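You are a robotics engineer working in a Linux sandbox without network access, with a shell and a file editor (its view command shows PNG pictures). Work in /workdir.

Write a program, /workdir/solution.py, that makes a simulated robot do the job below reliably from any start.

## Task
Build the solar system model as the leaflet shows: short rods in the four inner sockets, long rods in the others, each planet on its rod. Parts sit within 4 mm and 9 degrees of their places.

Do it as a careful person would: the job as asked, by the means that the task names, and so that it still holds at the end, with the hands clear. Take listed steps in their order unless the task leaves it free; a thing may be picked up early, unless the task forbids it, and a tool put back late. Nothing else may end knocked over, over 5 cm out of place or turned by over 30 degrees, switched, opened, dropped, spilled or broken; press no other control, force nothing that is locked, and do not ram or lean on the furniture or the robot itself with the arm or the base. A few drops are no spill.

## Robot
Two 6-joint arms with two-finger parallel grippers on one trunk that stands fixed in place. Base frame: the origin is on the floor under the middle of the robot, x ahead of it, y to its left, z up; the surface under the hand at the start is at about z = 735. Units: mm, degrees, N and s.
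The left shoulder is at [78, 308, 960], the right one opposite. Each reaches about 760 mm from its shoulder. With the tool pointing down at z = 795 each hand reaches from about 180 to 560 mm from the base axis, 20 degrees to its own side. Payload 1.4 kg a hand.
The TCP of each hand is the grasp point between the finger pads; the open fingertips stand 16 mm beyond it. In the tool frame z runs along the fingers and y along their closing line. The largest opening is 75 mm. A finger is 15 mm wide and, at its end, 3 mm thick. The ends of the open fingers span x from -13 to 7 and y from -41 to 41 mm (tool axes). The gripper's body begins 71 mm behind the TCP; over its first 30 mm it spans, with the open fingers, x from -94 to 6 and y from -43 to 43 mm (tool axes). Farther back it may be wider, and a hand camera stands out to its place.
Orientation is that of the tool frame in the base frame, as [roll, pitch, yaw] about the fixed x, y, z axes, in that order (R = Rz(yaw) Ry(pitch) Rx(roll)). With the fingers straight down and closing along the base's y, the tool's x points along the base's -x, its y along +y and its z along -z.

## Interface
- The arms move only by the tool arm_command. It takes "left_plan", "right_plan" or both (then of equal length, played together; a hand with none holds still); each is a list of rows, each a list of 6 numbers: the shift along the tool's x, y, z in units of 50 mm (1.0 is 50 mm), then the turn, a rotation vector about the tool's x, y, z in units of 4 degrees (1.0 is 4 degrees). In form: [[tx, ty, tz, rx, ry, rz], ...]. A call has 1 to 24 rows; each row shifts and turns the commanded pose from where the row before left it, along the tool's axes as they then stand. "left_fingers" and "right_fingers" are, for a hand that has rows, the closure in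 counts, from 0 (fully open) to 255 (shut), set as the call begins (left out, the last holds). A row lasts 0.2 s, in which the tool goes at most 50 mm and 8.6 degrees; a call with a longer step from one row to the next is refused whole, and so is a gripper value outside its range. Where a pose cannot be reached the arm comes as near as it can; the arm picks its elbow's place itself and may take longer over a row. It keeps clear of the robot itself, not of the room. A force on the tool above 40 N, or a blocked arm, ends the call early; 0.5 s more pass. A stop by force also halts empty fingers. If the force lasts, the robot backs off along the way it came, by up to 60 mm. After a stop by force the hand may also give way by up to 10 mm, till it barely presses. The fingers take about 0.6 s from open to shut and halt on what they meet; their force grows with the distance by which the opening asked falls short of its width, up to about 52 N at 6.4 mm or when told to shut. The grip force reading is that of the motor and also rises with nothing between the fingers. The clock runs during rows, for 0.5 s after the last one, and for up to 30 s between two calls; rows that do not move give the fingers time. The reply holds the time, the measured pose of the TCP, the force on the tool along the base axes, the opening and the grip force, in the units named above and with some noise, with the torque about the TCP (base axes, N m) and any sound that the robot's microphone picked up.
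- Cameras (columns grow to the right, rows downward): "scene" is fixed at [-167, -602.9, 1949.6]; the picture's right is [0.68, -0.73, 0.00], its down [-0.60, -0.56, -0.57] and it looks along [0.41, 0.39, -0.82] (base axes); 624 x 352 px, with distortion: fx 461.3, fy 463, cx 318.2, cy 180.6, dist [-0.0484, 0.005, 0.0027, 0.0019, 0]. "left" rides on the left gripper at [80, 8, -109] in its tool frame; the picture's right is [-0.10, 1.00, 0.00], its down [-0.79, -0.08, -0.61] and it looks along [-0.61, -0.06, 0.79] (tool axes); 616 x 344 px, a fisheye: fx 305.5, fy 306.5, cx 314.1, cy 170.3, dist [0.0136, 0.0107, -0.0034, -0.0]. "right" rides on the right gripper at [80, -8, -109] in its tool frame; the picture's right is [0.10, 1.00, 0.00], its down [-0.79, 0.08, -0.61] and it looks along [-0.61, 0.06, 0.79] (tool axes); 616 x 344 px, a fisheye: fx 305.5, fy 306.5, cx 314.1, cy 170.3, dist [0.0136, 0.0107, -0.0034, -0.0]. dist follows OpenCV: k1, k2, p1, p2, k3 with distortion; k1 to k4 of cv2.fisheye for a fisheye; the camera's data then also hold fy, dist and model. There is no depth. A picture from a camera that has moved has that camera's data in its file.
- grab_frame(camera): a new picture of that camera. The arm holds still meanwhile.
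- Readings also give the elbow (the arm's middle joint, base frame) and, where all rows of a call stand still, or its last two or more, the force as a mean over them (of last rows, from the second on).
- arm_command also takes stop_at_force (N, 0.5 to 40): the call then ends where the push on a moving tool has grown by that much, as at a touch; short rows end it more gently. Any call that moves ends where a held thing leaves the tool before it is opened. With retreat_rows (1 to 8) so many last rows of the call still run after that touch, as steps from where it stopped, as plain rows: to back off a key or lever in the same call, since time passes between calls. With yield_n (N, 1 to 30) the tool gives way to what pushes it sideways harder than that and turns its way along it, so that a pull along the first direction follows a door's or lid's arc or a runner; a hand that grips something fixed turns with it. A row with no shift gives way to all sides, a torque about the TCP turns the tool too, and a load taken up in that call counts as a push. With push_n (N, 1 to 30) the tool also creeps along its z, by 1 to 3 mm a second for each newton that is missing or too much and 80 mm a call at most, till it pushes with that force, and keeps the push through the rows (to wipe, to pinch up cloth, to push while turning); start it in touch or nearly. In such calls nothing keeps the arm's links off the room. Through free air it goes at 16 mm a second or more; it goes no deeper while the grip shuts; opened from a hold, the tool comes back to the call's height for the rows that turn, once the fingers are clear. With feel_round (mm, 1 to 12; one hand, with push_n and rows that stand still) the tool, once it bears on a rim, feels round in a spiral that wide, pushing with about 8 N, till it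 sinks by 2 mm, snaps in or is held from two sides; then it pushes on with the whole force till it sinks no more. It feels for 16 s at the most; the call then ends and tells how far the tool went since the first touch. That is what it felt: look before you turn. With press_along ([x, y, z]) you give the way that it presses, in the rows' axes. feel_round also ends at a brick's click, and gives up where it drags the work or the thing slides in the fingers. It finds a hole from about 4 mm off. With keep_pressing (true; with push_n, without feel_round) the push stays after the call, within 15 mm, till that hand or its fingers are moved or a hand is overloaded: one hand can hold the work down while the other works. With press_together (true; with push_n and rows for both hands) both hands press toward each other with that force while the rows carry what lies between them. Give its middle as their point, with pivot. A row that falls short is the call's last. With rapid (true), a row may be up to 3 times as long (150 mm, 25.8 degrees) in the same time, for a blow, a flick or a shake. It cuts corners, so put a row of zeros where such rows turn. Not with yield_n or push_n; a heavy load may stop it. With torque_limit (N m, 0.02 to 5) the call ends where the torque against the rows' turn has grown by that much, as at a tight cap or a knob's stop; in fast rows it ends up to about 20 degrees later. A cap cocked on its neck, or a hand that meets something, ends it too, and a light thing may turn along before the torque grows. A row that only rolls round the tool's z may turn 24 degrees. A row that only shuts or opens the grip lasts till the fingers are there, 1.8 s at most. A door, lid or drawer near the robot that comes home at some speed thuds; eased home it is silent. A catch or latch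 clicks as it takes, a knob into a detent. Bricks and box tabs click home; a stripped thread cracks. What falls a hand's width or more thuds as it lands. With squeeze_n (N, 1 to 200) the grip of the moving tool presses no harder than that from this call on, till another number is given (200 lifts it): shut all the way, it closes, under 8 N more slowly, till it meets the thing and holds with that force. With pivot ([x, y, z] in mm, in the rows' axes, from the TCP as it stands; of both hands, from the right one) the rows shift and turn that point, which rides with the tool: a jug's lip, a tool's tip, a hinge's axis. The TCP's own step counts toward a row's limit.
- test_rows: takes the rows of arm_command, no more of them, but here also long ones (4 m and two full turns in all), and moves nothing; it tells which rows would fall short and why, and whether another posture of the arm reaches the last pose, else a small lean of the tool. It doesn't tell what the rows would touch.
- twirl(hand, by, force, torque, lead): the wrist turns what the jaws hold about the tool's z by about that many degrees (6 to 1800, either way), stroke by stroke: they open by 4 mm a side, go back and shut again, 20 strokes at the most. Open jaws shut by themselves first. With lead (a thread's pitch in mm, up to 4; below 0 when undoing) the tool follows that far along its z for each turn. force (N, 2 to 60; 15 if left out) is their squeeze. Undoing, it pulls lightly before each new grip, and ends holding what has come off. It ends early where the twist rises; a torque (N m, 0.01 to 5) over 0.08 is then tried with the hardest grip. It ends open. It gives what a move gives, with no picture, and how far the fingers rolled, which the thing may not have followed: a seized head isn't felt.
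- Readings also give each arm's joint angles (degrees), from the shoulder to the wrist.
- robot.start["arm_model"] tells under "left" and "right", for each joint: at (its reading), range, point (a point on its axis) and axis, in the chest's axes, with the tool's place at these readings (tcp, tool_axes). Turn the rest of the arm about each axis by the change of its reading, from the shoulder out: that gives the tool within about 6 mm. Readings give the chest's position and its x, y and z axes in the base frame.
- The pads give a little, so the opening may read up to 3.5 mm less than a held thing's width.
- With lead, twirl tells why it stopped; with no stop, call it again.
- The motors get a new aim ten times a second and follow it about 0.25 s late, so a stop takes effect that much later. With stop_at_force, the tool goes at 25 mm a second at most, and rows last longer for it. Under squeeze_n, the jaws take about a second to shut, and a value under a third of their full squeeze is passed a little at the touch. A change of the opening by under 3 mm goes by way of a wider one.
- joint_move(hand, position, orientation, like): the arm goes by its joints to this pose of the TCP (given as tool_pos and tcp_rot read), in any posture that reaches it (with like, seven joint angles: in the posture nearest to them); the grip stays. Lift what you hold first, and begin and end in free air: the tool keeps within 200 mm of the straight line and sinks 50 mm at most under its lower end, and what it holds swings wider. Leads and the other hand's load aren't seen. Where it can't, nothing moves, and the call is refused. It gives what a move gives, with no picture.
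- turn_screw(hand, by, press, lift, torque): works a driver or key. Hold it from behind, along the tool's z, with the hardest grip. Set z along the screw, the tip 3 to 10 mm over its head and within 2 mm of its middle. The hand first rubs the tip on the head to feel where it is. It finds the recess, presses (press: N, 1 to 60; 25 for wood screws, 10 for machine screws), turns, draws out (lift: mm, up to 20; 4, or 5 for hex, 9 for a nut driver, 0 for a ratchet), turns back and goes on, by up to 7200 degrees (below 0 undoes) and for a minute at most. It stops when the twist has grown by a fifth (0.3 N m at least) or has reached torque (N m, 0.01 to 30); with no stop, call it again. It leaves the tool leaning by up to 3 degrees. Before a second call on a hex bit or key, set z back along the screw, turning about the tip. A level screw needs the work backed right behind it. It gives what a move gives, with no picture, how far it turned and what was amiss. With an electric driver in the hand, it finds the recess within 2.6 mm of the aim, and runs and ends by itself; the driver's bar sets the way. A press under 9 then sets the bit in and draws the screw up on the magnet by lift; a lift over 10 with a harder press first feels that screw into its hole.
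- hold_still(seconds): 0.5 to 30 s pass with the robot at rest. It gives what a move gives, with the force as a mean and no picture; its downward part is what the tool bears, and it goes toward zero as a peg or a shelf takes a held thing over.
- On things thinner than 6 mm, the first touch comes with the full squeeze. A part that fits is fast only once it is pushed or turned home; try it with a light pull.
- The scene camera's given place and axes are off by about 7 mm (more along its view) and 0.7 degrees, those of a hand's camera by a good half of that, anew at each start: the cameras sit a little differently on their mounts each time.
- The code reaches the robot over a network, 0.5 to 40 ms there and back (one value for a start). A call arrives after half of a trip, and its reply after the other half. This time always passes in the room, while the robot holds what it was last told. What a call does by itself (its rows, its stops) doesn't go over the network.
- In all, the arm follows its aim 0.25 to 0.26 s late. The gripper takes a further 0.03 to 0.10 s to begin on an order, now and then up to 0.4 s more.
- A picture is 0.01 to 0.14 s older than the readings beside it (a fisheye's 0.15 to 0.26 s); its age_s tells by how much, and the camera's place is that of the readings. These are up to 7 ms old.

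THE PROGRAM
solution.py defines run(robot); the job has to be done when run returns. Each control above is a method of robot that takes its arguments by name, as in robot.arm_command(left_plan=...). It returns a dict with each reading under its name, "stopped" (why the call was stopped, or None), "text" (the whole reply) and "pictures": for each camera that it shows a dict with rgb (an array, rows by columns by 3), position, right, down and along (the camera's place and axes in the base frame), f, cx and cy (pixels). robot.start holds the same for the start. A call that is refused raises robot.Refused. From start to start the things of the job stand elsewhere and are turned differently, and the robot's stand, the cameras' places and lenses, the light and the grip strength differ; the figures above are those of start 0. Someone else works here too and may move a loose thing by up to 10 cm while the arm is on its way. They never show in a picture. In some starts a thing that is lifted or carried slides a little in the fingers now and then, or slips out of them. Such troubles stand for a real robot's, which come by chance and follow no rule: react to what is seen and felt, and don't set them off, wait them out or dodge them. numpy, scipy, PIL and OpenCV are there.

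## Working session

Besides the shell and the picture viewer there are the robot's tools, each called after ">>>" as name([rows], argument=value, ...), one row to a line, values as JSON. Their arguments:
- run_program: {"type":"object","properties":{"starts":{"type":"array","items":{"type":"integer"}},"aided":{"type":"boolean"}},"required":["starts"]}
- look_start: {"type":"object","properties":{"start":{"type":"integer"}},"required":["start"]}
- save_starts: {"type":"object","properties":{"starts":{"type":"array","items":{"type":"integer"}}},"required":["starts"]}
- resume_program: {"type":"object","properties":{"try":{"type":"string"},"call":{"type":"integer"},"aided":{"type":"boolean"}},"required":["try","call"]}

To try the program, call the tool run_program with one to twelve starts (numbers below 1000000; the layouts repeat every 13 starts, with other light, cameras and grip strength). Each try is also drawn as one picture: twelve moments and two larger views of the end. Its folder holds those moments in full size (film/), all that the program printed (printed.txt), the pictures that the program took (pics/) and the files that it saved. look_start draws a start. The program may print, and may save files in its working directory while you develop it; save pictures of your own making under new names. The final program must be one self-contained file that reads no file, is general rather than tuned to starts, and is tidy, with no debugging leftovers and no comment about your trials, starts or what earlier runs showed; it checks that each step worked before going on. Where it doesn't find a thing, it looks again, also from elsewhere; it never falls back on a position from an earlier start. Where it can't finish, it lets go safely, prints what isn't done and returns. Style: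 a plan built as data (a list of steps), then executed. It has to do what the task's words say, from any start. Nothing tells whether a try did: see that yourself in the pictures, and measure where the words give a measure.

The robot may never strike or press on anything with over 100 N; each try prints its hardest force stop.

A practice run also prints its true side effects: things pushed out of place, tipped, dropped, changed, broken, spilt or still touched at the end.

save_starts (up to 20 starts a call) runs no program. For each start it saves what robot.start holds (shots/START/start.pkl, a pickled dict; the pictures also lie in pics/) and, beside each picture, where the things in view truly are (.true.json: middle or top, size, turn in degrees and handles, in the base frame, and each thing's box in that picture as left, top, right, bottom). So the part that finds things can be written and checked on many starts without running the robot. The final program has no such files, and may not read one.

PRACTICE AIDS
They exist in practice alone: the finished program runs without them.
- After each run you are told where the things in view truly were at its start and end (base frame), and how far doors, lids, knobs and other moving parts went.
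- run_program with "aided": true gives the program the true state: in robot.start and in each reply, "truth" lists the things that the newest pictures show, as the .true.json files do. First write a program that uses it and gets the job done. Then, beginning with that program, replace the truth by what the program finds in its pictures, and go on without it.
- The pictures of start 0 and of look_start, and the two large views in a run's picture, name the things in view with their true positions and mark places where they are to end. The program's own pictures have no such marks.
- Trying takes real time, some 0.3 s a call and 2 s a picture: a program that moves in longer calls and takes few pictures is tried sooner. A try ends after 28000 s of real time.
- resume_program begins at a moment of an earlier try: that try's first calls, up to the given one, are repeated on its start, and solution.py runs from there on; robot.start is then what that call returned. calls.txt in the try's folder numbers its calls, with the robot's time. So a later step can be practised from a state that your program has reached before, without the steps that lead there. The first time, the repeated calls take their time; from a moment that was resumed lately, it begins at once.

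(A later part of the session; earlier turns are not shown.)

```bash
cd /workdir; cat src/h_hand.py src/i_parts.py
```

```text
# ---------------------------------------------------------------- moving one hand

STANDOFF = 45.0


class Trouble(Exception):
    """A step did not go as planned."""


class Unreachable(Trouble):
    """No way was found for a move, and nothing has moved."""


# A reckoning that breaks down on a poor picture is met like any other trouble.
FAULTS = (Trouble, ArithmeticError, ValueError, cv2.error)


class Hand:
    """Drives one arm. Its joints trail their command by a play, which every move takes up beforehand."""

    PLAY, PLAY_PER_LOAD = np.radians([[0.25, 0.37, 0.45, 0.39, 0.40, 0.33], [0, 0.047, 0, 0, 0, 0]])
    ROW_MM, ROW_DEGREES, ROWS, SETTLE = 40.0, 7.0, 24, 2

    def __init__(self, robot, name, estimate):
        self.robot, self.name, self.estimate = robot, name, estimate
        self.chain = estimate.chains[name]
        self.side = 1 if name == "left" else -1
        self.load, self.busy, self.balked = None, True, []
        self.take(robot.start)
        self.command = self.q.copy()
        self.given_mount = inv(self.read) @ Picture(robot.start["pictures"][name]).given
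        self.balance = np.ones(3)
        estimate.mount[name] = self.given_mount

    def calibrate(self, views):
        """Learns from these views how the camera sits beside the fingers and what colour cast it has."""
        spread = np.diag([3.5, 2.5, 5.0] + [0.3 * DEGREE] * 3) ** 2
        nominal = inv(self.given_mount)
        prior, pose = np.linalg.inv(spread), nominal
        for reaches in ((20, 14, 10, 8, 6, 4, 3, 2), (4, 3, 2)):
            information, pull = prior, np.zeros(6)
            for view in views:
                dark = -np.log(cv2.GaussianBlur(view.raw, (0, 0), 0.7).max(2) + 10) / 0.6
                fit = fit_pose(view, pose, spread, lambda eye: finger_outline(view.width), reaches, dark)
                if fit.share > 0.6:
                    information = information + fit.information
                    pull = pull + fit.pull + fit.information @ gap(fit.pose, nominal)
            pose = nudged(nominal, np.linalg.solve(information, pull))
        self.estimate.mount[self.name] = inv(pose)
        table = np.mgrid[300:700:8.0, -600:350:8.0, TABLE:TABLE + 1].reshape(3, -1).T
        colours = np.vstack([view.sample(pixels[view.inside(pixels)], view.raw) for view in views
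                             for pixels in [view.project(table)] if view.inside(pixels).any()])
        self.balance = WOOD / np.median(colours[colours.sum(1) > np.median(colours.sum(1))], 0)
        for view in views:
            view.prepare(self.balance, inv(pose))

    def look(self):
        view = View(self.robot.grab_frame(camera=self.name)["pictures"][self.name], self)
        self.read, self.q = view.read, self.chain.solve(view.read)
        return view

    def take(self, reply):
        self.reply = reply
        self.read = frame(from_euler(reply[self.name + "_tcp_rot"]), reply[self.name + "_tool_pos"])
        self.q = self.chain.solve(self.read)
        self.width = reply[self.name + "_gripper_width"]
        self.force = np.array(reply[self.name + "_force"], float)

    @property
    def pose(self):
        """Where the tool truly is."""
        return self.estimate.true_tool(self.name, self.read)[0]

    def joints_for(self, pose):
        return self.chain.solve(self.estimate.reading_for(self.name, pose))

    def rows(self, commands):
        """The rows that lead the command through these joint angles."""
        rows, last = [], self.chain.forward(self.command)[0]
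        for q in commands:
            pose = self.chain.forward(q)[0]
            step = gap(pose, last)
            count = int(max(norm(step[:3]) / 49, norm(step[3:]) / DEGREE / 8.4)) + 1
            for _ in range(count):
                R = last[:3, :3].T
                rows.append(np.concatenate([R @ step[:3] / 50, R @ step[3:] / DEGREE / 4]) / count)
                last = nudged(last, step / count)
        return [[float(value) for value in row] for row in rows]

    def send(self, commands, fingers=None, **options):
        """Plays joint commands as they are."""
        rows = self.rows(commands)
        if fingers is not None:
            options[self.name + "_fingers"] = int(round(np.clip(255 * (1 - fingers / OPEN), 0, 255)))
        for first in range(0, len(rows), self.ROWS):
            try:
                self.take(self.robot.arm_command(**{self.name + "_plan": rows[first:first + self.ROWS]}, **options))
            except self.robot.Refused as refusal:
                raise Trouble(f"a move was refused: {refusal}") from None
            if self.reply["stopped"]:
                self.command = self.q.copy()
                raise Trouble(self.reply["stopped"])
        self.command = np.array(commands[-1])

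    def play(self, q):
        return self.PLAY + self.PLAY_PER_LOAD * abs(self.chain.loads(q)[0])

    def follow(self, path, trust, **options):
        """Leads the joints along a path. That share of the miss at its end is put down to the command."""
        play = self.play(self.q)
        lag, anchor, commands = np.clip((self.command - self.q) / play, -1, 1), self.q.copy(), []
        for q in path:
            share = np.clip(np.abs(q - anchor) / (0.08 * DEGREE), 0, 1) ** 2
            lag = lag + share * (np.sign(q - anchor) - lag)
            anchor = np.where(share >= 1, q, anchor)
            commands.append(q + lag * self.play(q))
        self.send(commands + commands[-1:] * self.SETTLE, **options)
        miss = gap(self.read, self.chain.forward(path[-1])[0])
        self.command += (1.0 if trust and norm(miss[:3]) > 5 else trust) * (self.q - path[-1])

    def glide(self, corners, pace=1.0, trust=0.6, **options):
        """Goes through these joint angles, starting and ending each call gently."""
        corners = np.array([self.q, *corners])
        steps = [gap(self.chain.forward(b)[0], self.chain.forward(a)[0]) for a, b in zip(corners, corners[1:])]
        lengths = [max(norm(s[:3]) / self.ROW_MM, norm(s[3:]) / DEGREE / self.ROW_DEGREES,
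                       np.abs(d).max() / DEGREE / 9, 1e-6) for s, d in zip(steps, np.diff(corners, axis=0))]
        along = np.concatenate([[0], np.cumsum(lengths)]) / pace
        calls = int(along[-1] / (self.ROWS - self.SETTLE - 4)) + 1
        rows = np.arange(int(along[-1] / calls) + 4)
        speeds = np.minimum(np.minimum(rows + 0.5, rows[::-1] + 0.4) / 2, 1)
        for call in range(calls):
            marks = (call + np.cumsum(speeds) / speeds.sum()) * along[-1] / calls
            self.follow(np.stack([np.interp(marks, along, column) for column in corners.T], 1), trust, **options)

    def line(self, pose, pace=0.25, **options):
        """Takes the tool straight to a pose."""
        start = self.pose
        way = gap(pose, start)
        count = int(max(norm(way[:3]) / 15, norm(way[3:]) / DEGREE / 5)) + 1
        self.glide([self.joints_for(nudged(start, way * (i + 1) / count)) for i in range(count)], pace, **options)

    def close_in(self, pose):
        """Brings the fingers round a thing, with a halt on the way to take up the command's error."""
        self.line(shifted(pose, -14 * pose[:3, 2]), trust=0.8)
        self.line(pose)
        if norm(gap(self.pose, pose)[:3]) > 4.5:
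            self.line(pose)

    def back_off(self):
        self.line(shifted(self.pose, -STANDOFF * self.pose[:3, 2]))

    def reached(self, pose, mm):
        """Whether the tool has come this near to a pose; one that it hasn't is not planned for again."""
        if norm(gap(self.pose, pose)[:3]) > mm:
            self.balked.append(pose)
            return False
        return True

    def stroke(self, pose, trust):
        """Comes down to a pose with a run-up for every joint, so that each arrives from the same side."""
        end, top = self.joints_for(pose), self.joints_for(shifted(pose, UP * 9))
        way = np.where(np.abs(end - top) > 0.03 * DEGREE, np.sign(end - top), 1) * 0.7 * DEGREE
        rise = pose[2, 3] + 9 - self.pose[2, 3]
        start = self.joints_for(shifted(self.pose, UP * max(rise, rise / 2)))
        self.follow([start] + [top - way * k for k in (1, 1, 0.6, 0.25, 0)]
                    + [top + (end - top) * k for k in (0.3, 0.6, 0.85, 1)], trust)

    def lower(self, mm):
        """Goes on down after a stroke. Returns how far the tool went."""
        start = self.pose
        way = self.joints_for(shifted(start, -UP * mm)) - self.joints_for(start)
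        shares = np.linspace(0, 1, int(mm / 2.5) + 2)[1:]
        self.send([self.command + way * share for share in [*shares, *[1] * self.SETTLE]])
        return start[2, 3] - self.pose[2, 3]

    def press(self, end, sliding=0.0):
        """Goes down gently till something holds the tool up. Returns how high it is over the height end.

        Within sliding of the end it pushes a little harder, against the friction in a hole.
        """
        short = 0.0
        while True:
            height = self.pose[2, 3] - end
            limit = 5.5 if 3 < height < sliding else 3.3
            if short > limit or height < -4:
                return height
            step = min(limit + 1.2 - short, 5.0)
            short += step - self.lower(step)

    def settle(self):
        self.send([self.command] * 2)

    def grip(self, width):
        """Moves the fingers with the arm at ease."""
        self.send([self.q] * 3, fingers=width)


# ---------------------------------------------------------------- the loose parts

class Seat:
    """Where a part goes: over this point of a fixture, with its foot or its flat at this height."""

    def __init__(self, fixture, xy, height):
        self.fixture, self.point = fixture, at(xy, height)

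    def middle(self, world, part):
        return carry(world.axes(self.fixture.name), self.point + UP * part.drop)


class Part:
    """A rod or a planet. Its middle and its upward axis are kept in the axes of what bears it.

    depth is how far it sinks into its seat, and hover how high over that place it is brought first.
    sway is how unsure its axis is, in degrees, and SURE how well its outline matches where it truly is.
    """

    def __init__(self, name):
        self.name, self.bearer, self.seat = name, None, None

    def put(self, world, bearer, middle, axis):
        T = inv(world.axes(bearer))
        self.bearer, self.middle, self.axis, self.seat = bearer, carry(T, middle), T[:3, :3] @ unit(axis), None

    def settle(self, world, seat):
        self.put(world, seat.fixture.name, seat.middle(world, self), UP)
        self.seat = seat

    def lose(self):
        self.bearer = self.seat = None

    def pose(self, world):
        middle, axis = self.where(world)
        return frame(basis(axis), middle)

    def where(self, world):
        T = world.axes(self.bearer)
        return carry(T, self.middle), T[:3, :3] @ self.axis

    def solids(self, world):
        return self.capsules(*self.where(world)) if self.bearer else []

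    def balls(self):
        """Balls that cover the part, in the axes of what bears it."""
        return np.array([[*point, radius] for a, b, radius in self.capsules(self.middle, self.axis)
                         for point in np.linspace(a, b, int(norm(b - a) / 10) + 1)])


class Rod(Part):
    """A steel rod; drop is its foot's distance from its middle."""

    radius, width, level_grip, depth, hover = 4.0, 8.0, True, 15.6, 42.0
    CONTACT, GRIP, SURE = np.array([-1.0, 0.0, 6.0]), 18.0, 0.35

    def __init__(self, name, length):
        super().__init__(name)
        self.length, self.drop = length, length / 2

    def capsules(self, middle, axis):
        return [(middle - axis * (self.drop - 4), middle + axis * (self.drop - 4), self.radius - 0.3)]

    @property
    def sway(self):
        return 1.0 if self.bearer and not self.lying else 3.0

    @property
    def lying(self):
        return self.bearer == "table" and abs(self.axis[2]) < 0.8

    def held_middle(self, axis):
        """Where its middle lies in the tool's axes when it is held with this axis; if it lies, at the fingertips."""
        contact = self.CONTACT
        if self.lying:
            down, tips = np.cross(axis, [0, 1, 0]) * math.copysign(1, axis[0]), hand_balls(0)
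            lowest = tips[np.argmax(np.where(tips[:, 3] < 5, tips[:, :3] @ down + tips[:, 3], -np.inf))]
            contact = lowest[:3] * [1, 0, 1] + down * (lowest[3] + 0.8 - self.radius)
        return contact - axis * (self.drop - self.GRIP)

    def outline(self, eye):
        edges = post_outline(eye, -UP * self.drop, UP * self.drop, self.radius, 20, int(self.length / 2))
        return joined([Outline(e.points, e.tangents, e.outward, part) for part, e in enumerate(edges)])


class Planet(Part):
    """A ball with a flat, in which the hole for the rod is; drop is the flat's distance from the middle.

    Each of its colours is the middle and the spread of warmth, green and light.
    """

    FLAT, HOLE, SURE = 7.0, 4.5, 0.45
    depth, hover, lying = 11.0, 29.0, False

    def __init__(self, name, radius, *colours, ring=0.0):
        super().__init__(name)
        self.radius, self.colours, self.ring = radius, colours, ring
        self.drop = math.sqrt(radius ** 2 - self.FLAT ** 2)
        self.width, self.level_grip = 2 * max(radius, ring), ring > 0
        self.sway = 6.0 if ring else 0.1

    def capsules(self, middle, axis):
        rim = circle(middle, axis, self.ring - 2, 12).points if self.ring else np.zeros((0, 3))
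        return [(middle, middle, self.radius)] + [(a, b, 2.5) for a, b in zip(rim, np.roll(rim, 1, 0))]

    def held_middle(self, axis):
        depth = max(19.5 - self.drop, 2.0)
        return np.array([0.4 * depth - 2.5, 0.0, depth])

    def height(self, tilt):
        """How high its middle lies when it rests with this tilt, in degrees."""
        a = np.asarray(tilt) * DEGREE
        ball = self.radius * np.cos(np.maximum(math.asin(self.FLAT / self.radius) - a, 0))
        return np.maximum(ball, self.ring * np.sin(a) + 1.25 * np.abs(np.cos(a)))

    def likeness(self, view):
        channels = (view.warmth, view.green, view.light)
        far = np.min([sum(((c - m) / s) ** 2 for c, m, s in zip(channels, *colour)) for colour in self.colours], 0)
        return np.float32(1 / (1 + (far / 6) ** 2))

    def outline(self, eye):
        ball = ball_outline(eye, np.zeros(3), self.radius, 72)
        ball = ball[ball.points[:, 2] > -self.drop]
        if not self.ring:
            return ball
        rim = joined(post_outline(eye, -UP * 1.25, UP * 1.25, self.ring, 100, 0, 1))
        share = eye[2] / (eye[2] - ball.points[:, 2:])
        behind = (share[:, 0] < 1) & (np.linalg.norm(eye + share * (ball.points - eye), axis=1) < self.ring + 2)
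        seam = circle(UP * math.copysign(1.25, eye[2]), UP, self.radius, 60)
        return joined([ball[~behind], seam[np.sum((eye - seam.points) * seam.points, 1) > 0],
                       rim[~hidden(eye, rim.points, [(np.zeros(3), np.zeros(3), self.radius + 1)])]])


ROD_LENGTHS = {"short rod": 60.0, "long rod": 95.0}
HOLDERS = [Seat(RACK, xy, RACK.TOP) for xy in RACK.places]
PEGS = [Seat(TRAY, xy, TRAY.posts[0][1]) for xy in TRAY.places]
ROD_SEATS = {name: Seat(BASE, xy, BASE.SOCKET_TOP - Rod.depth) for name, xy in SOCKETS.items()}


def kit():
    rods = [Rod(name, length) for name, length in ROD_LENGTHS.items() for _ in range(4)]
    planets = [Planet("Mercury", 12.0, ((0.14, 0.01, -0.40), (0.09, 0.025, 0.35))),
               Planet("Venus", 15.5, ((0.31, 0.072, 0.10), (0.06, 0.018, 0.30))),
               Planet("Earth", 16.0, ((-0.80, 0.09, -0.55), (0.28, 0.07, 0.45)),
                      ((-0.05, 0.50, -0.65), (0.17, 0.20, 0.45))),
               Planet("Mars", 13.5, ((1.20, -0.28, -0.62), (0.35, 0.10, 0.45))),
               Planet("Jupiter", 25.0, ((0.92, 0.075, -0.45), (0.26, 0.05, 0.55)),
                      ((1.05, -0.04, -0.85), (0.20, 0.035, 0.50))),
               Planet("Saturn", 20.0, ((0.95, 0.30, -0.15), (0.20, 0.07, 0.40)), ring=29.0),
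               Planet("Uranus", 18.5, ((-0.61, 0.38, -0.27), (0.15, 0.06, 0.40))),
               Planet("Neptune", 18.0, ((-0.95, -0.31, -0.65), (0.22, 0.06, 0.45)))]
    return rods, {planet.name: planet for planet in planets}
```

```bash
cd /workdir; cat src/l_planning.py src/z_main.py
```

```text
# ---------------------------------------------------------------- planning grasps, looks and routes

TURNS = np.array([aimed(yaw, pitch, yaw + roll) for pitch, count in ((0, 1), (15, 6), (30, 12), (40, 15), (50, 18))
                  for yaw in np.arange(count) * 360 / count for roll in range(0, 360, 20)])
# For ever tighter places: how much wider than a part the fingers open, the margin they keep, and the extra cost.
SQUEEZES = ((16, 2.0, 0), (8, 2.0, 3), (8, -1.5, 6))


def turns_about(held_axis, axis, count=36):
    """All the tool's orientations in which an axis of the tool lies along an axis of the room."""
    return spin(axis, np.arange(count) * (2 * np.pi / count)) @ basis(axis) @ basis(held_axis).T


def shortfall(value, enough):
    return np.maximum(1 - value / enough, 0) ** 2


def opening_for(part, spare=12):
    return min(part.width + spare, OPEN)


class Room:
    """The obstacles as they stand now, without some parts and with a hand that is in the way."""

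    FAR, LEVEL_CREDIT = 30.0, 4.0

    def __init__(self, world, without=(), hand=None):
        self.fixtures = [(fixture, inv(T)) for fixture, T in world.fixtures()]
        self.solids = world.solids(list(without) + [part for part in world.parts if part.bearer in HANDS])
        self.solids += [(np.array([60.0, y, 860]), np.array([60.0, y, 990]), 70.0) for y in (300, -300)]
        if hand:
            self.solids += [(*carry(hand.pose, [a, b]), radius) for a, b, radius in HAND_HULL]

    def distance(self, points, radii):
        """How far balls stay from everything, up to FAR.

        Heights are well known, so a fingertip's counts more. The arm stops short of the robot's shelf by itself,
        so the distance from that counts less.
        """
        credit = np.where(radii < 5, self.LEVEL_CREDIT, 1)
        d = (points[..., 2] - TABLE - radii) * credit
        for fixture, to_own in self.fixtures:
            aside, above = fixture.gaps(carry(to_own, points))
            d = np.minimum(d, np.maximum(corner_distance(aside, above) - radii, (above - radii) * credit))
        off_shelf = np.maximum(points[..., 2] - SHELF_TOP, SHELF_LOW - points[..., 2])
        d = np.minimum(d, 2.5 + 0.55 * (corner_distance(points[..., 0] - SHELF_FRONT, off_shelf) - radii))
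        return np.minimum(d, self.from_solids(points, radii))

    def from_solids(self, points, radii):
        d, radii = np.full(points.size // 3, self.FAR), np.broadcast_to(radii, points.shape[:-1]).ravel()
        x, y, z = points.reshape(-1, 3).T.copy()
        for a, b, radius in self.solids:
            low, high = np.minimum(a, b) - radius - self.FAR, np.maximum(a, b) + radius + self.FAR
            near = np.flatnonzero((z - radii < high[2]) & (x + radii > low[0]) & (x - radii < high[0])
                                  & (y + radii > low[1]) & (y - radii < high[1]))
            v, e = np.stack([x[near], y[near], z[near]], 1) - a, b - a
            v -= np.clip(v @ e / max(e @ e, 1e-9), 0, 1)[:, None] * e
            d[near] = np.minimum(d[near], np.sqrt(np.einsum("ni,ni->n", v, v)) - radius - radii[near])
        return d.reshape(points.shape[:-1])

    def clearance(self, R, p, balls):
        """How far a set of balls in the tool's axes stays from everything, for arrays of tool poses."""
        return self.distance(p[:, None] + balls[:, :3] @ R.transpose(0, 2, 1), balls[:, 3]).min(1)

    def arm_clearance(self, hand, q):
        return self.distance(hand.chain.forearm(q) + hand.estimate.shift(hand.name), 38.0).min(1)


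def awkwardness(hand, room, R, p, width, lift=0.0, margin=2.0):
    """What it costs to work at each of these poses; infinite where not even this margin, in mm, is left.

    The open hand comes and goes along its fingers, and what it holds is lifted or lowered by lift.
    """
    offsets = [-STANDOFF * R[:, :, 2], -0.4 * STANDOFF * R[:, :, 2], np.zeros_like(p) + UP * lift, np.zeros_like(p)]
    spare = slack = np.inf
    for offset in offsets[::2] + offsets[-1:]:
        q = hand.chain.inverse(R, p + offset - hand.estimate.shift(hand.name))
        read = q - hand.estimate.joint_errors(hand.name, q)
        spare = np.minimum(spare, np.minimum(hand.chain.room(q) + 2, hand.chain.room(read)))
        slack = np.minimum(slack, hand.chain.slack(read))
    cost, clear = np.full(len(R), np.inf), np.full(len(R), -np.inf)
    good = spare > max(1.5 * margin, 1)
    for pose in hand.balked:
        good &= (np.linalg.norm(p - pose[:3, 3], axis=1) > 60) | (np.einsum("nij,ij->n", R, pose[:3, :3]) < 2.85)
    clear[good] = room.arm_clearance(hand, q[good])
    for offset, shape in zip(offsets[::-1], (hand_balls, hand_balls, hand_balls, swept_balls)):
        good &= clear > margin
        clear[good] = np.minimum(clear[good], room.clearance(R[good], (p + offset)[good], shape(width)))
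    good &= clear > margin
    twist = (q[:, 4] / DEGREE - 90) ** 2 / 90 ** 2 + (q[:, 5] / DEGREE) ** 2 / 150 ** 2
    cost[good] = (12 * shortfall(clear, 9) + 2 * shortfall(clear, 22) + 4 * shortfall(spare, 18)
                  + 4 * shortfall(slack, 32) + twist)[good]
    return cost


def cheapest(R, p, cost, what):
    if not np.isfinite(cost.min()):
        raise Unreachable(f"there is no way to {what}")
    return frame(R[np.argmin(cost)], p[np.argmin(cost)])


def plan_route(hand, room, goal, balls):
    """The corners of a low way through free air to these joint angles."""
    chain, limits = hand.chain, hand.chain.limits + np.radians([2, -2])

    def clearance(qs):
        qs = qs + hand.estimate.joint_errors(hand.name, qs)
        poses = np.array([shifted(chain.forward(q)[0], hand.estimate.shift(hand.name)) for q in qs])
        return np.minimum(room.clearance(poses[:, :3, :3], poses[:, :3, 3], balls), room.arm_clearance(hand, qs))

    def raised(q, z):
        T = chain.forward(q)[0]
        return np.clip(chain.solve(shifted(T, UP * (z - T[2, 3]))), *limits.T) if z > T[2, 3] else q

    ends = clearance(np.array([hand.q, goal]))
    if ends[1] < -3 or chain.room(goal) < -3:
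        raise Unreachable("the place is out of reach")
    best = (-np.inf, None)
    for z, tuck in sorted(itertools.product(TABLE + np.arange(75, 301, 25.0), (0, 0.4, 0.8)),
                          key=lambda option: option[0] + 200 * option[1]):
        first, last = raised(hand.q, z), raised(goal, z)
        between = (first + last) / 2
        between[1:5] += tuck * (np.radians([15, 90, 70, 90]) - between[1:5])
        corners = np.array([hand.q, first, between, last, goal])
        way = np.vstack([np.linspace(a, b, int(np.abs(b - a).max() / DEGREE / 2) + 2)
                         for a, b in zip(corners, corners[1:])])
        from_ends = np.abs(way[:, None] - corners[[0, -1]]).max(2) / DEGREE
        wanted = np.minimum(22, (ends - 1 + 1.2 * from_ends).min(1))
        margin = (clearance(way) - wanted).min()
        if margin > best[0]:
            best = (margin, corners[1:])
        if margin >= 0:
            break
    if best[0] < -12:
        raise Unreachable("there is no free way")
    return best[1]


def plan_look(world, hand, point):
    """The cost and the tool's pose of a close look at a point from above."""
    way = point - hand.chain.foot
    yaw, pitch, distance = (a.ravel() for a in np.meshgrid(range(-80, 81, 20), range(-50, 41, 10), (210, 260, 320)))
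    R = np.array([aimed(math.atan2(way[1], way[0]) / DEGREE + a, b) for a, b in zip(yaw, pitch)])
    mount = hand.estimate.mount[hand.name]
    p = point - np.einsum("nij,nj->ni", R, carry(mount, distance[:, None] * unit([0, -0.27, 1])))
    others = [solid for solid in world.solids() if norm(solid[1] - point) > 45]
    eyes = p + R @ mount[:3, 3]
    room = Room(world)
    cost = (awkwardness(hand, room, R, p, OPEN) + 12 * shortfall(room.clearance(R, p, swept_balls(OPEN)), 22)
            + np.abs(pitch - 5) / 15 + distance / 80 + np.abs(yaw) / 80
            + 4 * hidden(point, eyes, [(a, b, radius + 12) for a, b, radius in others])
            + 6 * behind_shelf(eyes, point) + 4 * behind_shelf(eyes, point - [25, 0, 0]))
    return cost.min(), frame(R[np.argmin(cost)], p[np.argmin(cost)])


class Grasp:
    """A way to take a part: the hand, its axes, where the part's middle lies in them, and its opening."""

    def __init__(self, cost=np.inf, hand=None, part=None, R=None, held=None, opening=None):
        self.cost, self.hand, self.part, self.R, self.held, self.opening = cost, hand, part, R, held, opening

    def pose(self, world):
        return frame(self.R, self.part.where(world)[0] - self.R @ self.held)


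def hold_axes(part, leans):
    """Ways in which a part's axis may lie in the tool's axes, with their leans and side tilts in degrees."""
    sides = [0] if part.level_grip else [0, 20, -20, 40, -40]
    lean, side = (a.ravel() * DEGREE for a in np.meshgrid(leans, sides))
    axes = np.stack([-np.sin(lean) * np.cos(side), np.sin(side), -np.cos(lean) * np.cos(side)], 1)
    return axes, lean / DEGREE, side / DEGREE


def hold_costs(hand, room, axes, middles, middle, axis, *moves):
    """For each hold, the tool's best orientation that has the part at this place, and what it costs."""
    R = np.array([turns_about(held, axis) for held in axes])
    p = middle - np.einsum("nkij,nj->nki", R, middles)
    cost, down = np.full(R.shape[:2], np.inf), R[..., 2, 2] < -0.2
    cost[down] = awkwardness(hand, room, R[down], p[down], *moves)
    return R[np.arange(len(R)), cost.argmin(1)], cost.min(1)


def best_grasp(world, parts, axes, later):
    """The best way to take one of these like parts, given what each hold will cost each hand later."""
    best = Grasp()
    ends = [(part, end) for part in parts for end in ((1, -1) if part.lying else (1,))]
    for (spare, margin, extra), (hand, costs), (part, end) in itertools.product(SQUEEZES, later.items(), ends):
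        costs = costs + extra + 0.3 * (not hand.busy)
        some = np.flatnonzero(costs < best.cost)
        if len(some):
            middles, opening = np.array([part.held_middle(axis) for axis in axes[some]]), opening_for(part, spare)
            R, now = hold_costs(hand, Room(world, [part]), end * axes[some], middles, *part.where(world), opening,
                                part.depth + 14, margin)
            k = np.argmin(costs[some] + now)
            best = min(best, Grasp(costs[some[k]] + now[k], hand, part, R[k], middles[k], opening),
                       key=lambda grasp: grasp.cost)
    return best


def seating_costs(world, part, place):
    """The holds in which a part might be brought upright to a place, and what they cost each hand there."""
    axes, lean, side = hold_axes(part, np.arange(-60, 76, 7.5))
    middles = np.array([part.held_middle(axis) for axis in axes])
    costs = ((lean - 10) / 50) ** 2 + (np.maximum(lean - 25, 0) / 14) ** 2 + np.abs(side) / 12
    return axes, {hand: costs + hold_costs(hand, Room(world, [part]), axes, middles, place, UP, opening_for(part),
                                           part.hover)[1] for hand in world.hands.values()}


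def plan_relay(world, rods, seats, axes, later):
    """The best way to take a rod to one of these seats, at the cost of that and of the way on from there."""
    best, stand_in = (Grasp(), None), Rod(rods[0].name, rods[0].length)
    for seat in seats:
        stand_in.settle(world, seat)
        onward = best_grasp(world, [stand_in], axes, later).cost
        if onward < best[0].cost:
            costs = seating_costs(world, stand_in, stand_in.where(world)[0])[1]
            grasp = best_grasp(world, rods, axes, {hand: cost + onward for hand, cost in costs.items()})
            best = min(best, (grasp, seat), key=lambda option: option[0].cost)
    return best


def plan_hold(world, hand, place):
    """The tool's pose that has its load at this place, with the load's axis upright."""
    part = hand.load
    R = turns_about(part.axis, UP, 72)
    p = place - R @ part.middle
    return cheapest(R, p, awkwardness(hand, Room(world), R, p, opening_for(part), part.hover, 0.5),
                    f"hold the {part.name} there")


def free_spots(world, planet, hand, taker):
    """A few bare places between the fixtures that the hand reaches well, and how far they are for the taker."""
    hull = cv2.convexHull(np.float32(np.vstack([carry(T, f.footprint)[:, :2] for f, T in world.fixtures()])))
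    spots = np.array([[x, y, 0.0] for x in range(220, 620, 10) for y in range(-450, 450, 10)
                      if cv2.pointPolygonTest(hull, (x, y), True) > -10])
    spots[:, 2] = floor_under(world, spots)
    around = circle(np.zeros(3), UP, planet.radius + 14, 12).points
    level = np.all([floor_under(world, spots + offset) == spots[:, 2] for offset in around], 0)
    spots = spots[level & (spots[:, 2] < TABLE + TRAY.TOP + 1)]
    room = Room(world, [planet]).from_solids(spots + UP * 15, planet.width / 2 + 20)
    near, far = (np.maximum(np.linalg.norm((spots - arm.chain.foot)[:, :2], axis=1) / 100 - 3.8, 0) ** 2
                 for arm in (hand, taker))
    cost = np.where(room > -12, near + far - room / 8 + np.maximum(310 - spots[:, 0], 0) / 30, np.inf)
    chosen = []
    while len(chosen) < 6 and cost.min(initial=np.inf) < 12:
        best = np.argmin(cost)
        chosen.append((spots[best], far[best] - room[best] / 30 + 1))
        cost[np.linalg.norm(spots - spots[best], axis=1) < 60] = np.inf
    return chosen


def resting_costs(world, hand, planet, axes, held, spot):
    """What it costs to set a planet down here, for each of its axes in the tool and each of the TURNS."""
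    p = spot + UP * planet.drop - TURNS @ held
    tilt = np.arccos(np.clip(axes @ TURNS[:, 2].T, -1, 1)) / DEGREE
    return (awkwardness(hand, Room(world, [planet]), TURNS, p, opening_for(planet), 25)
            + tilt / 12 + 4 * (tilt > 12) + (1 + TURNS[:, 2, 2]))


def plan_shift(world, planet, taker):
    """The best way to take a planet in order to set it down more upright, and nearer to the taker."""
    axes, _, side = hold_axes(planet, np.arange(-180, 180, 7.5))
    later = {}
    for hand in world.hands.values():
        tables = [resting_costs(world, hand, planet, axes, planet.held_middle(UP), spot).min(1) + cost
                  for spot, cost in free_spots(world, planet, hand, taker)]
        later[hand] = np.min(tables + [np.full(len(axes), np.inf)], 0) + np.abs(side) / 30
    return best_grasp(world, [planet], axes, later)


def plan_rest(world, hand, taker):
    """The tool's pose that sets its planet down as upright as can be."""
    planet, best = hand.load, (np.inf, None)
    for spot, extra in free_spots(world, planet, hand, taker):
        costs = resting_costs(world, hand, planet, planet.axis[None], planet.middle, spot)[0]
        R = TURNS[np.argsort(costs)[:20]]
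        R = np.concatenate([R, [swing(turned @ planet.axis, UP) @ turned for turned in R]])
        tilt = np.arccos(np.clip(R[:, 2] @ planet.axis, -1, 1)) / DEGREE
        p = spot + UP * planet.height(tilt)[:, None] - R @ planet.middle
        cost = (awkwardness(hand, Room(world), R, p, opening_for(planet), 25, 0.5)
                + tilt / 12 + 4 * ramp(tilt, 3, 14) + extra)
        best = min(best, (cost.min(), frame(R[np.argmin(cost)], p[np.argmin(cost)])), key=lambda option: option[0])
    if best[1] is None:
        raise Unreachable(f"there is no way to set {planet.name} down")
    return best[1]


# ---------------------------------------------------------------- the plan

class Step(collections.namedtuple("Step", "action socket part")):
    def __str__(self):
        if self.action == "stand_rod":
            return f"a {self.part} in the socket of {self.socket}"
        return f"{self.part} on its rod"


INNER, OUTER = ("Mercury", "Venus", "Earth", "Mars"), ("Jupiter", "Saturn", "Uranus", "Neptune")
PLAN = [*(Step("stand_rod", name, "short rod") for name in INNER),
        *(Step("mount_planet", name, name) for name in INNER),
        *(Step("stand_rod", name, "long rod") for name in OUTER),
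        *(Step("mount_planet", name, name) for name in OUTER)]


def run(robot):
    job = Job(robot)
    try:
        job.survey()
        for _ in range(2):
            for step in PLAN:
                job.attempt(step)
            job.review()
            if all(map(job.holds, PLAN)):
                break
    except FAULTS as trouble:
        print(f"Stopped: {trouble}")
    job.let_go()
    for hand in job.hands.values():
        with contextlib.suppress(*FAULTS):
            job.park(hand)
    undone = [str(step) for step in PLAN if not job.holds(step)]
    print("Not done: " + "; ".join(undone) if undone else "The model is built.")
```

```bash
cd /workdir; cat src/m_job.py
```

```text
# ---------------------------------------------------------------- the job

VANTAGES = [("right", (330, -350, 960), 80, 0, OPEN), ("right", (400, -330, 970), 0, 10, 0),
            ("right", (420, -170, 1000), 15, 25, 0), ("right", (330, -70, 980), 25, 5, 0),
            ("left", (350, 90, 980), -20, 5, OPEN), ("left", (340, 260, 990), 0, 5, 0),
            ("left", (420, 130, 1010), -10, 25, 0), ("left", (280, 220, 965), -60, 15, 0)]
SWEEPS = [(0, 0, 0), (-60, -50, 10), (10, 50, -20)]
SEARCH_ORDER = ("Uranus", "Neptune", "Saturn", "Mars", "Jupiter", "Earth", "Mercury", "Venus")
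NEAR = [(0, 0), (0, 0), (-1.3, 0)]
WIDE = [(0, 0), (1.3, 0), (-2.6, 0), (2.6, 0), (0, 1.2), (0, -1.2), (-3.9, 0), (3.9, 0)]


class Job:
    def __init__(self, robot):
        chest = np.array([0.0, 0.0, 960.0])
        self.estimate = Estimate({name: Chain(robot.start["arm_model"][name], chest) for name in HANDS})
        self.world = World(self.estimate)
        self.hands = self.world.hands = {name: Hand(robot, name, self.estimate) for name in HANDS}
        self.rods, self.planets = kit()
        self.world.parts = self.rods + list(self.planets.values())
        self.strayed, self.first_views = set(), []

    # ---- getting about

    def other(self, hand):
        return next(other for other in self.hands.values() if other is not hand)

    def travel(self, hand, pose, fingers=None, alone=True):
        """Takes a hand to a pose through free air; the other one makes room first, unless both are needed."""
        if alone and self.other(hand).busy:
            self.park(self.other(hand))
        hand.busy, fingers = True, None if hand.load else fingers
        balls = np.vstack([swept_balls(max(hand.width, fingers or 0))] + ([hand.load.balls()] if hand.load else []))
        for pace in (1.0, 0.5, 0.5):
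            route = plan_route(hand, Room(self.world, hand=self.other(hand)), hand.joints_for(pose), balls)
            hand.glide(route, pace, fingers=fingers)
            if norm(gap(hand.pose, pose)[:3]) < 10:
                break
        if not hand.reached(pose, 10):
            raise Trouble("the arm does not get there")

    def park(self, hand):
        self.travel(hand, frame(aimed(0, 5), [290, 470 * hand.side, 1020]), alone=False)
        hand.busy = False

    # ---- looking

    def look(self, hand, strict=False):
        """Takes a picture and corrects the estimate by it. When strict, all fixtures must be in their places."""
        for again in (False, True):
            if again:
                hand.settle()
            view = hand.look()
            fits = {fixture: self.world.track(view, fixture) for fixture in (BASE, RACK, TRAY)
                    if self.estimate.knows(fixture.name) and fixture not in self.strayed}
            astray = [fixture for fixture, fit in fits.items() if fit.seen > 90 and fit.share < 0.35]
            if not astray:
                break
        self.strayed.update(astray)
        if strict and self.strayed:
            raise Trouble("something is not where it was")
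        return self.world.place(view)

    def examine(self, point):
        """Takes a close look at a point from above."""
        options = {hand: plan_look(self.world, hand, point) for hand in self.hands.values()}
        hand = min(options, key=lambda hand: options[hand][0] + 0.7 * (not hand.busy) + 3 * bool(hand.load))
        if not np.isfinite(options[hand][0]):
            raise Unreachable("there is no way to look at it")
        self.travel(hand, options[hand][1], 0)
        return self.look(hand, strict=True)

    def sweep(self, shift=(0, 0, 0)):
        """Takes pictures of the whole table."""
        views = []
        for name, position, yaw, pitch, fingers in VANTAGES:
            with contextlib.suppress(Unreachable):
                self.travel(self.hands[name], frame(aimed(yaw, pitch), np.add(position, shift)), fingers)
                views.append(self.look(self.hands[name]))
        return views

    def locate(self, fixture, views):
        """Finds a fixture anew, in these pictures or else in further ones."""
        for shift in [None] + SWEEPS[1:]:
            views = views if shift is None else self.sweep(shift)
            if self.world.locate(fixture, views):
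                self.strayed.discard(fixture)
                return
            self.strayed.add(fixture)
        raise Trouble(f"the {fixture.name} is not to be found")

    def survey(self):
        """Calibrates the cameras and finds everything on the table."""
        views = self.sweep()
        for hand in self.hands.values():
            hand.calibrate([view for view in views if view.hand == hand.name])
        for fixture in (BASE, TRAY, RACK, LEAFLET):
            self.locate(fixture, views)
        views = self.first_views = [self.world.place(view) for view in views]
        low, high = sorted((HOLDERS[:4], HOLDERS[4:]),
                           key=lambda end: sum(tallness(self.world, views, seat) for seat in end))
        for rod, holder in zip(self.rods, low + high):
            rod.settle(self.world, holder)
        for name in SEARCH_ORDER:
            for pose in search_planet(self.world, views, self.planets[name])[:1]:
                self.lay(self.planets[name], pose)

    # ---- keeping track of the loose parts

    def lay(self, part, pose):
        """Enters a part as being about here: in a seat, or else on the tray, the rack, the base or the table."""
        middle, axis = pose[:3, 3].copy(), pose[:3, 2]
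        floor = np.nan_to_num(floor_under(self.world, middle[None])[0], nan=TABLE)
        if isinstance(part, Planet):
            axis, seats, near = axis if angle(axis, UP) > 12 else UP, PEGS, 12
            middle[2] = floor + part.height(angle(axis, UP))
        elif abs(axis[2]) > 0.8:
            axis, seats, near = UP, HOLDERS + list(ROD_SEATS.values()), 7
            middle[2] = floor + part.drop
        else:
            seats, flat = [], middle[2] < floor + part.radius + 2 and abs(axis[2]) < 0.1
            if flat:
                axis, middle[2] = axis * [1, 1, 0], floor + part.radius
        for seat in seats:
            if norm((seat.middle(self.world, part) - middle)[:2]) < near and self.occupant(seat) in (None, part):
                return part.settle(self.world, seat)
        on_tray = isinstance(part, Planet) and floor_under(self.world, middle[None], [TRAY])[0] > TABLE
        part.put(self.world, TRAY.name if on_tray else "table", middle, axis)

    def confirm(self, part):
        """Takes a close look at a part's place. Returns the picture; a part that doesn't show there is lost."""
        view = self.examine(part.where(self.world)[0])
        for mm in (6, 3):
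            pose, match = check_part(self.world, view, part, mm)
            if match is None or match < part.SURE or patchy(view, part, pose[:3, 3]):
                part.lose()
                break
            self.lay(part, pose)
        return view

    def search(self, part, views):
        if isinstance(part, Planet):
            return search_planet(self.world, views, part)
        return search_rod(self.world, views, self.first_views, part)

    def find(self, part, views=()):
        """Looks for a part, in these pictures first and then from all round."""
        for shift in [None] + SWEEPS:
            views = views if shift is None else self.sweep(shift)
            for pose in self.search(part, views)[:3] if views else ():
                self.lay(part, pose)
                with contextlib.suppress(Unreachable):
                    self.confirm(part)
                    if part.bearer:
                        return
                part.lose()
        raise Trouble(f"the {part.name} is not to be found")

    def make_sure_of(self, planet):
        """Checks where a planet and its loose neighbours lie now."""
        if not planet.bearer:
            return self.find(planet)
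        point = planet.where(self.world)[0]
        view, gone = self.confirm(planet), []
        for other in self.planets.values():
            if other is not planet and self.loose(other) and norm(other.where(self.world)[0] - point) < 190:
                pose, match = check_part(self.world, view, other, 4)
                if match is not None and match < 0.3:
                    other.lose()
                    gone.append(other)
                elif match is not None and match > 0.6:
                    self.lay(other, pose)
        if not planet.bearer:
            self.find(planet, [view])
        for other in gone:
            with contextlib.suppress(Trouble):
                self.find(other, [view])

    @staticmethod
    def loose(planet):
        return planet.bearer in ("table", TRAY.name)

    # ---- taking a part and knowing how it is held

    def check_load(self, hand):
        if hand.load and hand.width < 3:
            hand.load.lose()
            hand.load = None
            raise Trouble("the part has left the fingers")

    def pick(self, grasp):
        hand, part = grasp.hand, grasp.part
        if hand is None or hand.load:
            raise Unreachable("there is no way to take it")
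        self.travel(hand, shifted(grasp.pose(self.world), -STANDOFF * grasp.R[:, 2]), grasp.opening)
        view = self.look(hand, strict=True)
        if isinstance(part, Planet) or not part.seat:
            pose, match = check_part(self.world, view, part, 5 if isinstance(part, Planet) else 1.5)
            if match is not None and match < part.SURE - 0.1:
                part.lose()
                raise Trouble(f"the {part.name} is not where it was")
            if not part.seat or norm(gap(pose, part.pose(self.world))[:3]) > 3.5:
                part.put(self.world, part.bearer, pose[:3, 3], pose[:3, 2])
        doubt = 0.8 if part.seat else 2.5, 0.9
        hand.close_in(grasp.pose(self.world))
        if not hand.reached(grasp.pose(self.world), 7):
            hand.back_off()
            raise Trouble(f"the hand does not get to the {part.name}")
        if part.lying:
            hand.press(grasp.pose(self.world)[2, 3])
        hand.grip(0)
        if abs(hand.width + 1.3 - part.width) > 4.5:
            hand.grip(grasp.opening)
            hand.back_off()
            part.lose()
            raise Trouble(f"the fingers did not close on the {part.name}")
        self.look(hand)
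        part.put(self.world, hand.name, *part.where(self.world))
        part.middle[1] = 0
        part.axis = unit(part.axis * [1, not part.level_grip, 1])
        if isinstance(part, Rod) and part.axis[2] > 0:
            part.axis = -part.axis
        hand.load, upright = part, hand.pose[2, :3]
        hand.line(shifted(hand.pose, UP * (part.depth + 14)), 0.15)
        self.check_load(hand)
        if isinstance(part, Planet):
            pose = follow_planet(self.world, self.look(hand), part, doubt, upright)
            part.put(self.world, hand.name, pose[:3, 3], pose[:3, 2])
        return hand

    def watch(self, hand):
        """Looks at what the hand holds and at what lies beyond it, and follows a part that has slid."""
        self.check_load(hand)
        part, view = hand.load, self.look(hand, strict=True)
        if isinstance(part, Planet):
            pose = follow_planet(self.world, view, part, (0.6, 2.0), hand.pose[2, :3])
        else:
            pose = follow_rod(self.world, view, part)
        if norm(carry(pose, -UP * part.drop) - carry(part.pose(self.world), -UP * part.drop)) > 0.9:
            part.put(self.world, hand.name, pose[:3, 3], pose[:3, 2])

    def inspect(self, hand):
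        """Shows the held planet to the other hand's camera to find its hole. Returns how far it was from its guess."""
        planet, other = hand.load, self.other(hand)
        R, stage = aimed(-45 * other.side, 60), np.array([300.0, 60.0 * other.side, 1070.0])
        mount = self.estimate.mount[other.name]
        post = frame(R, stage - R @ carry(mount, 270 * unit([0, -0.28, 1])))
        sights = []
        for way in (-90, -35, 50):
            R = turns_about(turn([0, 1, 0], way) @ UP, unit(carry(post, mount[:3, 3]) - stage))
            p = stage - R @ planet.middle
            pose = cheapest(R, p, awkwardness(hand, Room(self.world), R, p, hand.width, margin=0.5), "show it")
            self.travel(hand, pose, alone=not sights)
            if not sights:
                sights.append(sight_of(self.world, self.look(hand), planet, 1.5))
                self.travel(other, post, 0, alone=False)
            self.check_load(hand)
            sights.append(sight_of(self.world, self.look(other), planet, 4.0))
        self.park(other)
        axis = find_hole(planet, sights, hand.width)
        off = angle(axis, planet.axis)
        if off > 4:
            planet.axis = axis
        return off

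    # ---- putting a part somewhere

    def release(self, hand):
        part = hand.load
        hand.grip(opening_for(part))
        part.put(self.world, "table", *part.where(self.world))
        hand.load = None
        hand.back_off()

    def set_down(self, hand, taker):
        """Sets the held planet down at a free place, as upright as the hold allows."""
        planet, pose = hand.load, plan_rest(self.world, hand, taker)
        self.travel(hand, shifted(pose, UP * 25))
        self.watch(hand)
        hand.stroke(shifted(pose, UP * 5), 0.6)
        hand.press(pose[2, 3] - 3)
        self.release(hand)
        self.lay(planet, planet.pose(self.world))

    def seat(self, hand, seat, offsets):
        """Lowers the load into a seat, aiming off by each of these offsets in turn. Returns whether it went home."""
        part, world = hand.load, self.world
        R = plan_hold(world, hand, seat.middle(world, part))[:3, :3]
        aside = unit(R[:, 1] * [1, 1, 0])
        ahead = np.cross(aside, UP)

        def pose(offset):
            upright = swing(R @ part.axis, UP) @ R
            return frame(upright, seat.middle(world, part) + offset - upright @ part.middle)

        def miss():
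            middle, axis = part.where(world)
            return middle - axis * part.drop - (seat.middle(world, part) - UP * part.drop)

        self.travel(hand, pose(UP * part.hover))
        strokes, above = 0, part.depth + 3
        for tries, (forward, sideways) in enumerate(offsets):
            self.watch(hand)
            offset = (forward - R[:, 2] @ ahead) * ahead + sideways * aside
            for count in range(6):
                strokes += 1
                aim = pose(offset + UP * (above + 2 * (strokes == 1)))
                hand.stroke(aim, max(1 / strokes, 0.35))
                held_up = hand.pose[2, 3] - aim[2, 3]
                if held_up > (2.5 if strokes > 1 else 5):
                    above = min(above + held_up, part.hover - 6)
                self.look(hand, strict=True)
                if norm((miss() - offset)[:2]) < 0.6 + 0.1 * count:
                    break
            height = hand.press(hand.pose[2, 3] - miss()[2], part.depth - 4)
            self.check_load(hand)
            if -3.8 < height < min(3.5 + 2.5 * tries, part.depth - 6.5):
                self.release(hand)
                part.settle(world, seat)
                match = check_part(world, self.look(hand), part, 1.5)[1]
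                if match is not None and match < 0.3:
                    part.lose()
                    raise Trouble(f"the {part.name} did not stay")
                return True
            hand.line(shifted(hand.pose, UP * (part.hover - height)), 0.15, trust=0)
        return False

    # ---- the steps

    def occupant(self, seat):
        return next((part for part in self.world.parts if part.seat is seat), None)

    def plant(self, hand, seat):
        if not self.seat(hand, seat, NEAR + WIDE[1:]):
            raise Trouble("the rod does not go in")

    def stow(self, hand):
        """Stands the held rod in a free holder that the hand reaches."""
        for holder in HOLDERS:
            if hand.load and not self.occupant(holder):
                with contextlib.suppress(Unreachable):
                    self.plant(hand, holder)

    def stand_rod(self, name, kind):
        seat = ROD_SEATS[name]
        hand = next((hand for hand in self.hands.values() if hand.load and hand.load.name == kind), None)
        hand = hand or self.fetch_rod(seat, kind)
        try:
            self.plant(hand, seat)
        except Unreachable:
            self.stow(hand)
            raise

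    def fetch_rod(self, seat, kind):
        """Takes a rod for a socket, a stray one first. One that is awkward to bring there changes hands in a holder."""
        spare = [rod for rod in self.rods if rod.name == kind and rod.bearer and rod.seat not in ROD_SEATS.values()]
        for rods in filter(None, [[rod] for rod in spare if not rod.seat] + [[rod for rod in spare if rod.seat]]):
            axes, later = seating_costs(self.world, rods[0], seat.middle(self.world, rods[0]))
            grasp = best_grasp(self.world, rods, axes, later)
            if grasp.cost > 1.8:
                free = [holder for holder in HOLDERS if not self.occupant(holder)]
                relay, holder = plan_relay(self.world, rods, free, axes, later)
                if relay.cost + 1.2 < grasp.cost:
                    self.plant(self.pick(relay), holder)
                    axes, later = seating_costs(self.world, relay.part, seat.middle(self.world, relay.part))
                    grasp = best_grasp(self.world, rods, axes, later)
            if grasp.hand:
                return self.pick(grasp)
        raise Unreachable("there is no rod that can be taken")

    def mount_planet(self, name, kind):
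        planet, rod = self.planets[kind], self.occupant(ROD_SEATS[name])
        if rod is None:
            raise Trouble("its rod is not there")
        seat = Seat(BASE, SOCKETS[name], rod.seat.point[2] + rod.length - planet.depth)
        axes, later = seating_costs(self.world, planet, seat.middle(self.world, planet))
        taker = min(later, key=lambda hand: later[hand].min())
        for moves in range(7):
            self.make_sure_of(planet)
            upright = angle(planet.where(self.world)[1], UP) < 12
            grasp = best_grasp(self.world, [planet], axes, later) if upright else Grasp()
            least = later[taker].min() + (1.2 if moves == 0 else 4.0)
            shift = plan_shift(self.world, planet, taker) if grasp.cost > least + 0.4 else Grasp()
            if shift.cost + least < grasp.cost:
                hand = self.pick(shift)
                if not upright:
                    self.inspect(hand)
            else:
                hand = self.pick(grasp)
                if self.seat(hand, seat, NEAR) or self.inspect(hand) < 9 and self.seat(hand, seat, WIDE):
                    return
            self.set_down(hand, taker)
        raise Trouble("it does not go on its rod")

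    def recover(self):
        """Gets clear after a trouble, and finds out what has changed."""
        for hand in self.hands.values():
            if hand.load:
                hand.grip(0)
                with contextlib.suppress(Trouble):
                    self.check_load(hand)
                    hand.line(shifted(hand.pose, UP * 25), 0.15)
        if self.strayed:
            views = self.sweep()
            for fixture in list(self.strayed):
                self.locate(fixture, views)
        for hand in self.hands.values():
            if isinstance(hand.load, Planet):
                self.set_down(hand, hand)
        for rod in self.rods:
            if not rod.bearer:
                with contextlib.suppress(Trouble):
                    self.find(rod)

    def let_go(self):
        """Puts away whatever the hands still hold."""
        for hand, _ in itertools.product(self.hands.values(), range(2)):
            with contextlib.suppress(*FAULTS):
                if isinstance(hand.load, Rod):
                    self.stow(hand)
                elif hand.load:
                    self.set_down(hand, hand)

    def holds(self, step):
        """Whether what a step is to bring about is so, as far as is known."""
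        if step.action == "stand_rod":
            return any(rod.name == step.part and rod.seat is ROD_SEATS[step.socket] for rod in self.rods)
        return self.planets[step.part].bearer == BASE.name

    def attempt(self, step):
        """Does a step, and tries again after a trouble."""
        for tries in range(5):
            try:
                if tries or self.strayed:
                    self.recover()
                if not self.holds(step):
                    getattr(self, step.action)(step.socket, step.part)
                return
            except FAULTS as trouble:
                print(f"{step}: {trouble}")
        self.let_go()

    def review(self):
        """Looks at the model from two sides, and forgets the planets that are not on their rods after all."""
        views = []
        for hand in self.hands.values():
            with contextlib.suppress(Unreachable):
                cost, pose = plan_look(self.world, hand, carry(self.world.axes(BASE.name), UP * 80))
                self.travel(hand, pose, 0)
                views.append(self.look(hand))
        for planet in self.planets.values():
            if planet.bearer == BASE.name:
                matches = [check_part(self.world, view, planet, 2.5)[1] for view in views]
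                if max([match for match in matches if match is not None], default=1) < 0.3:
                    planet.lose()
```

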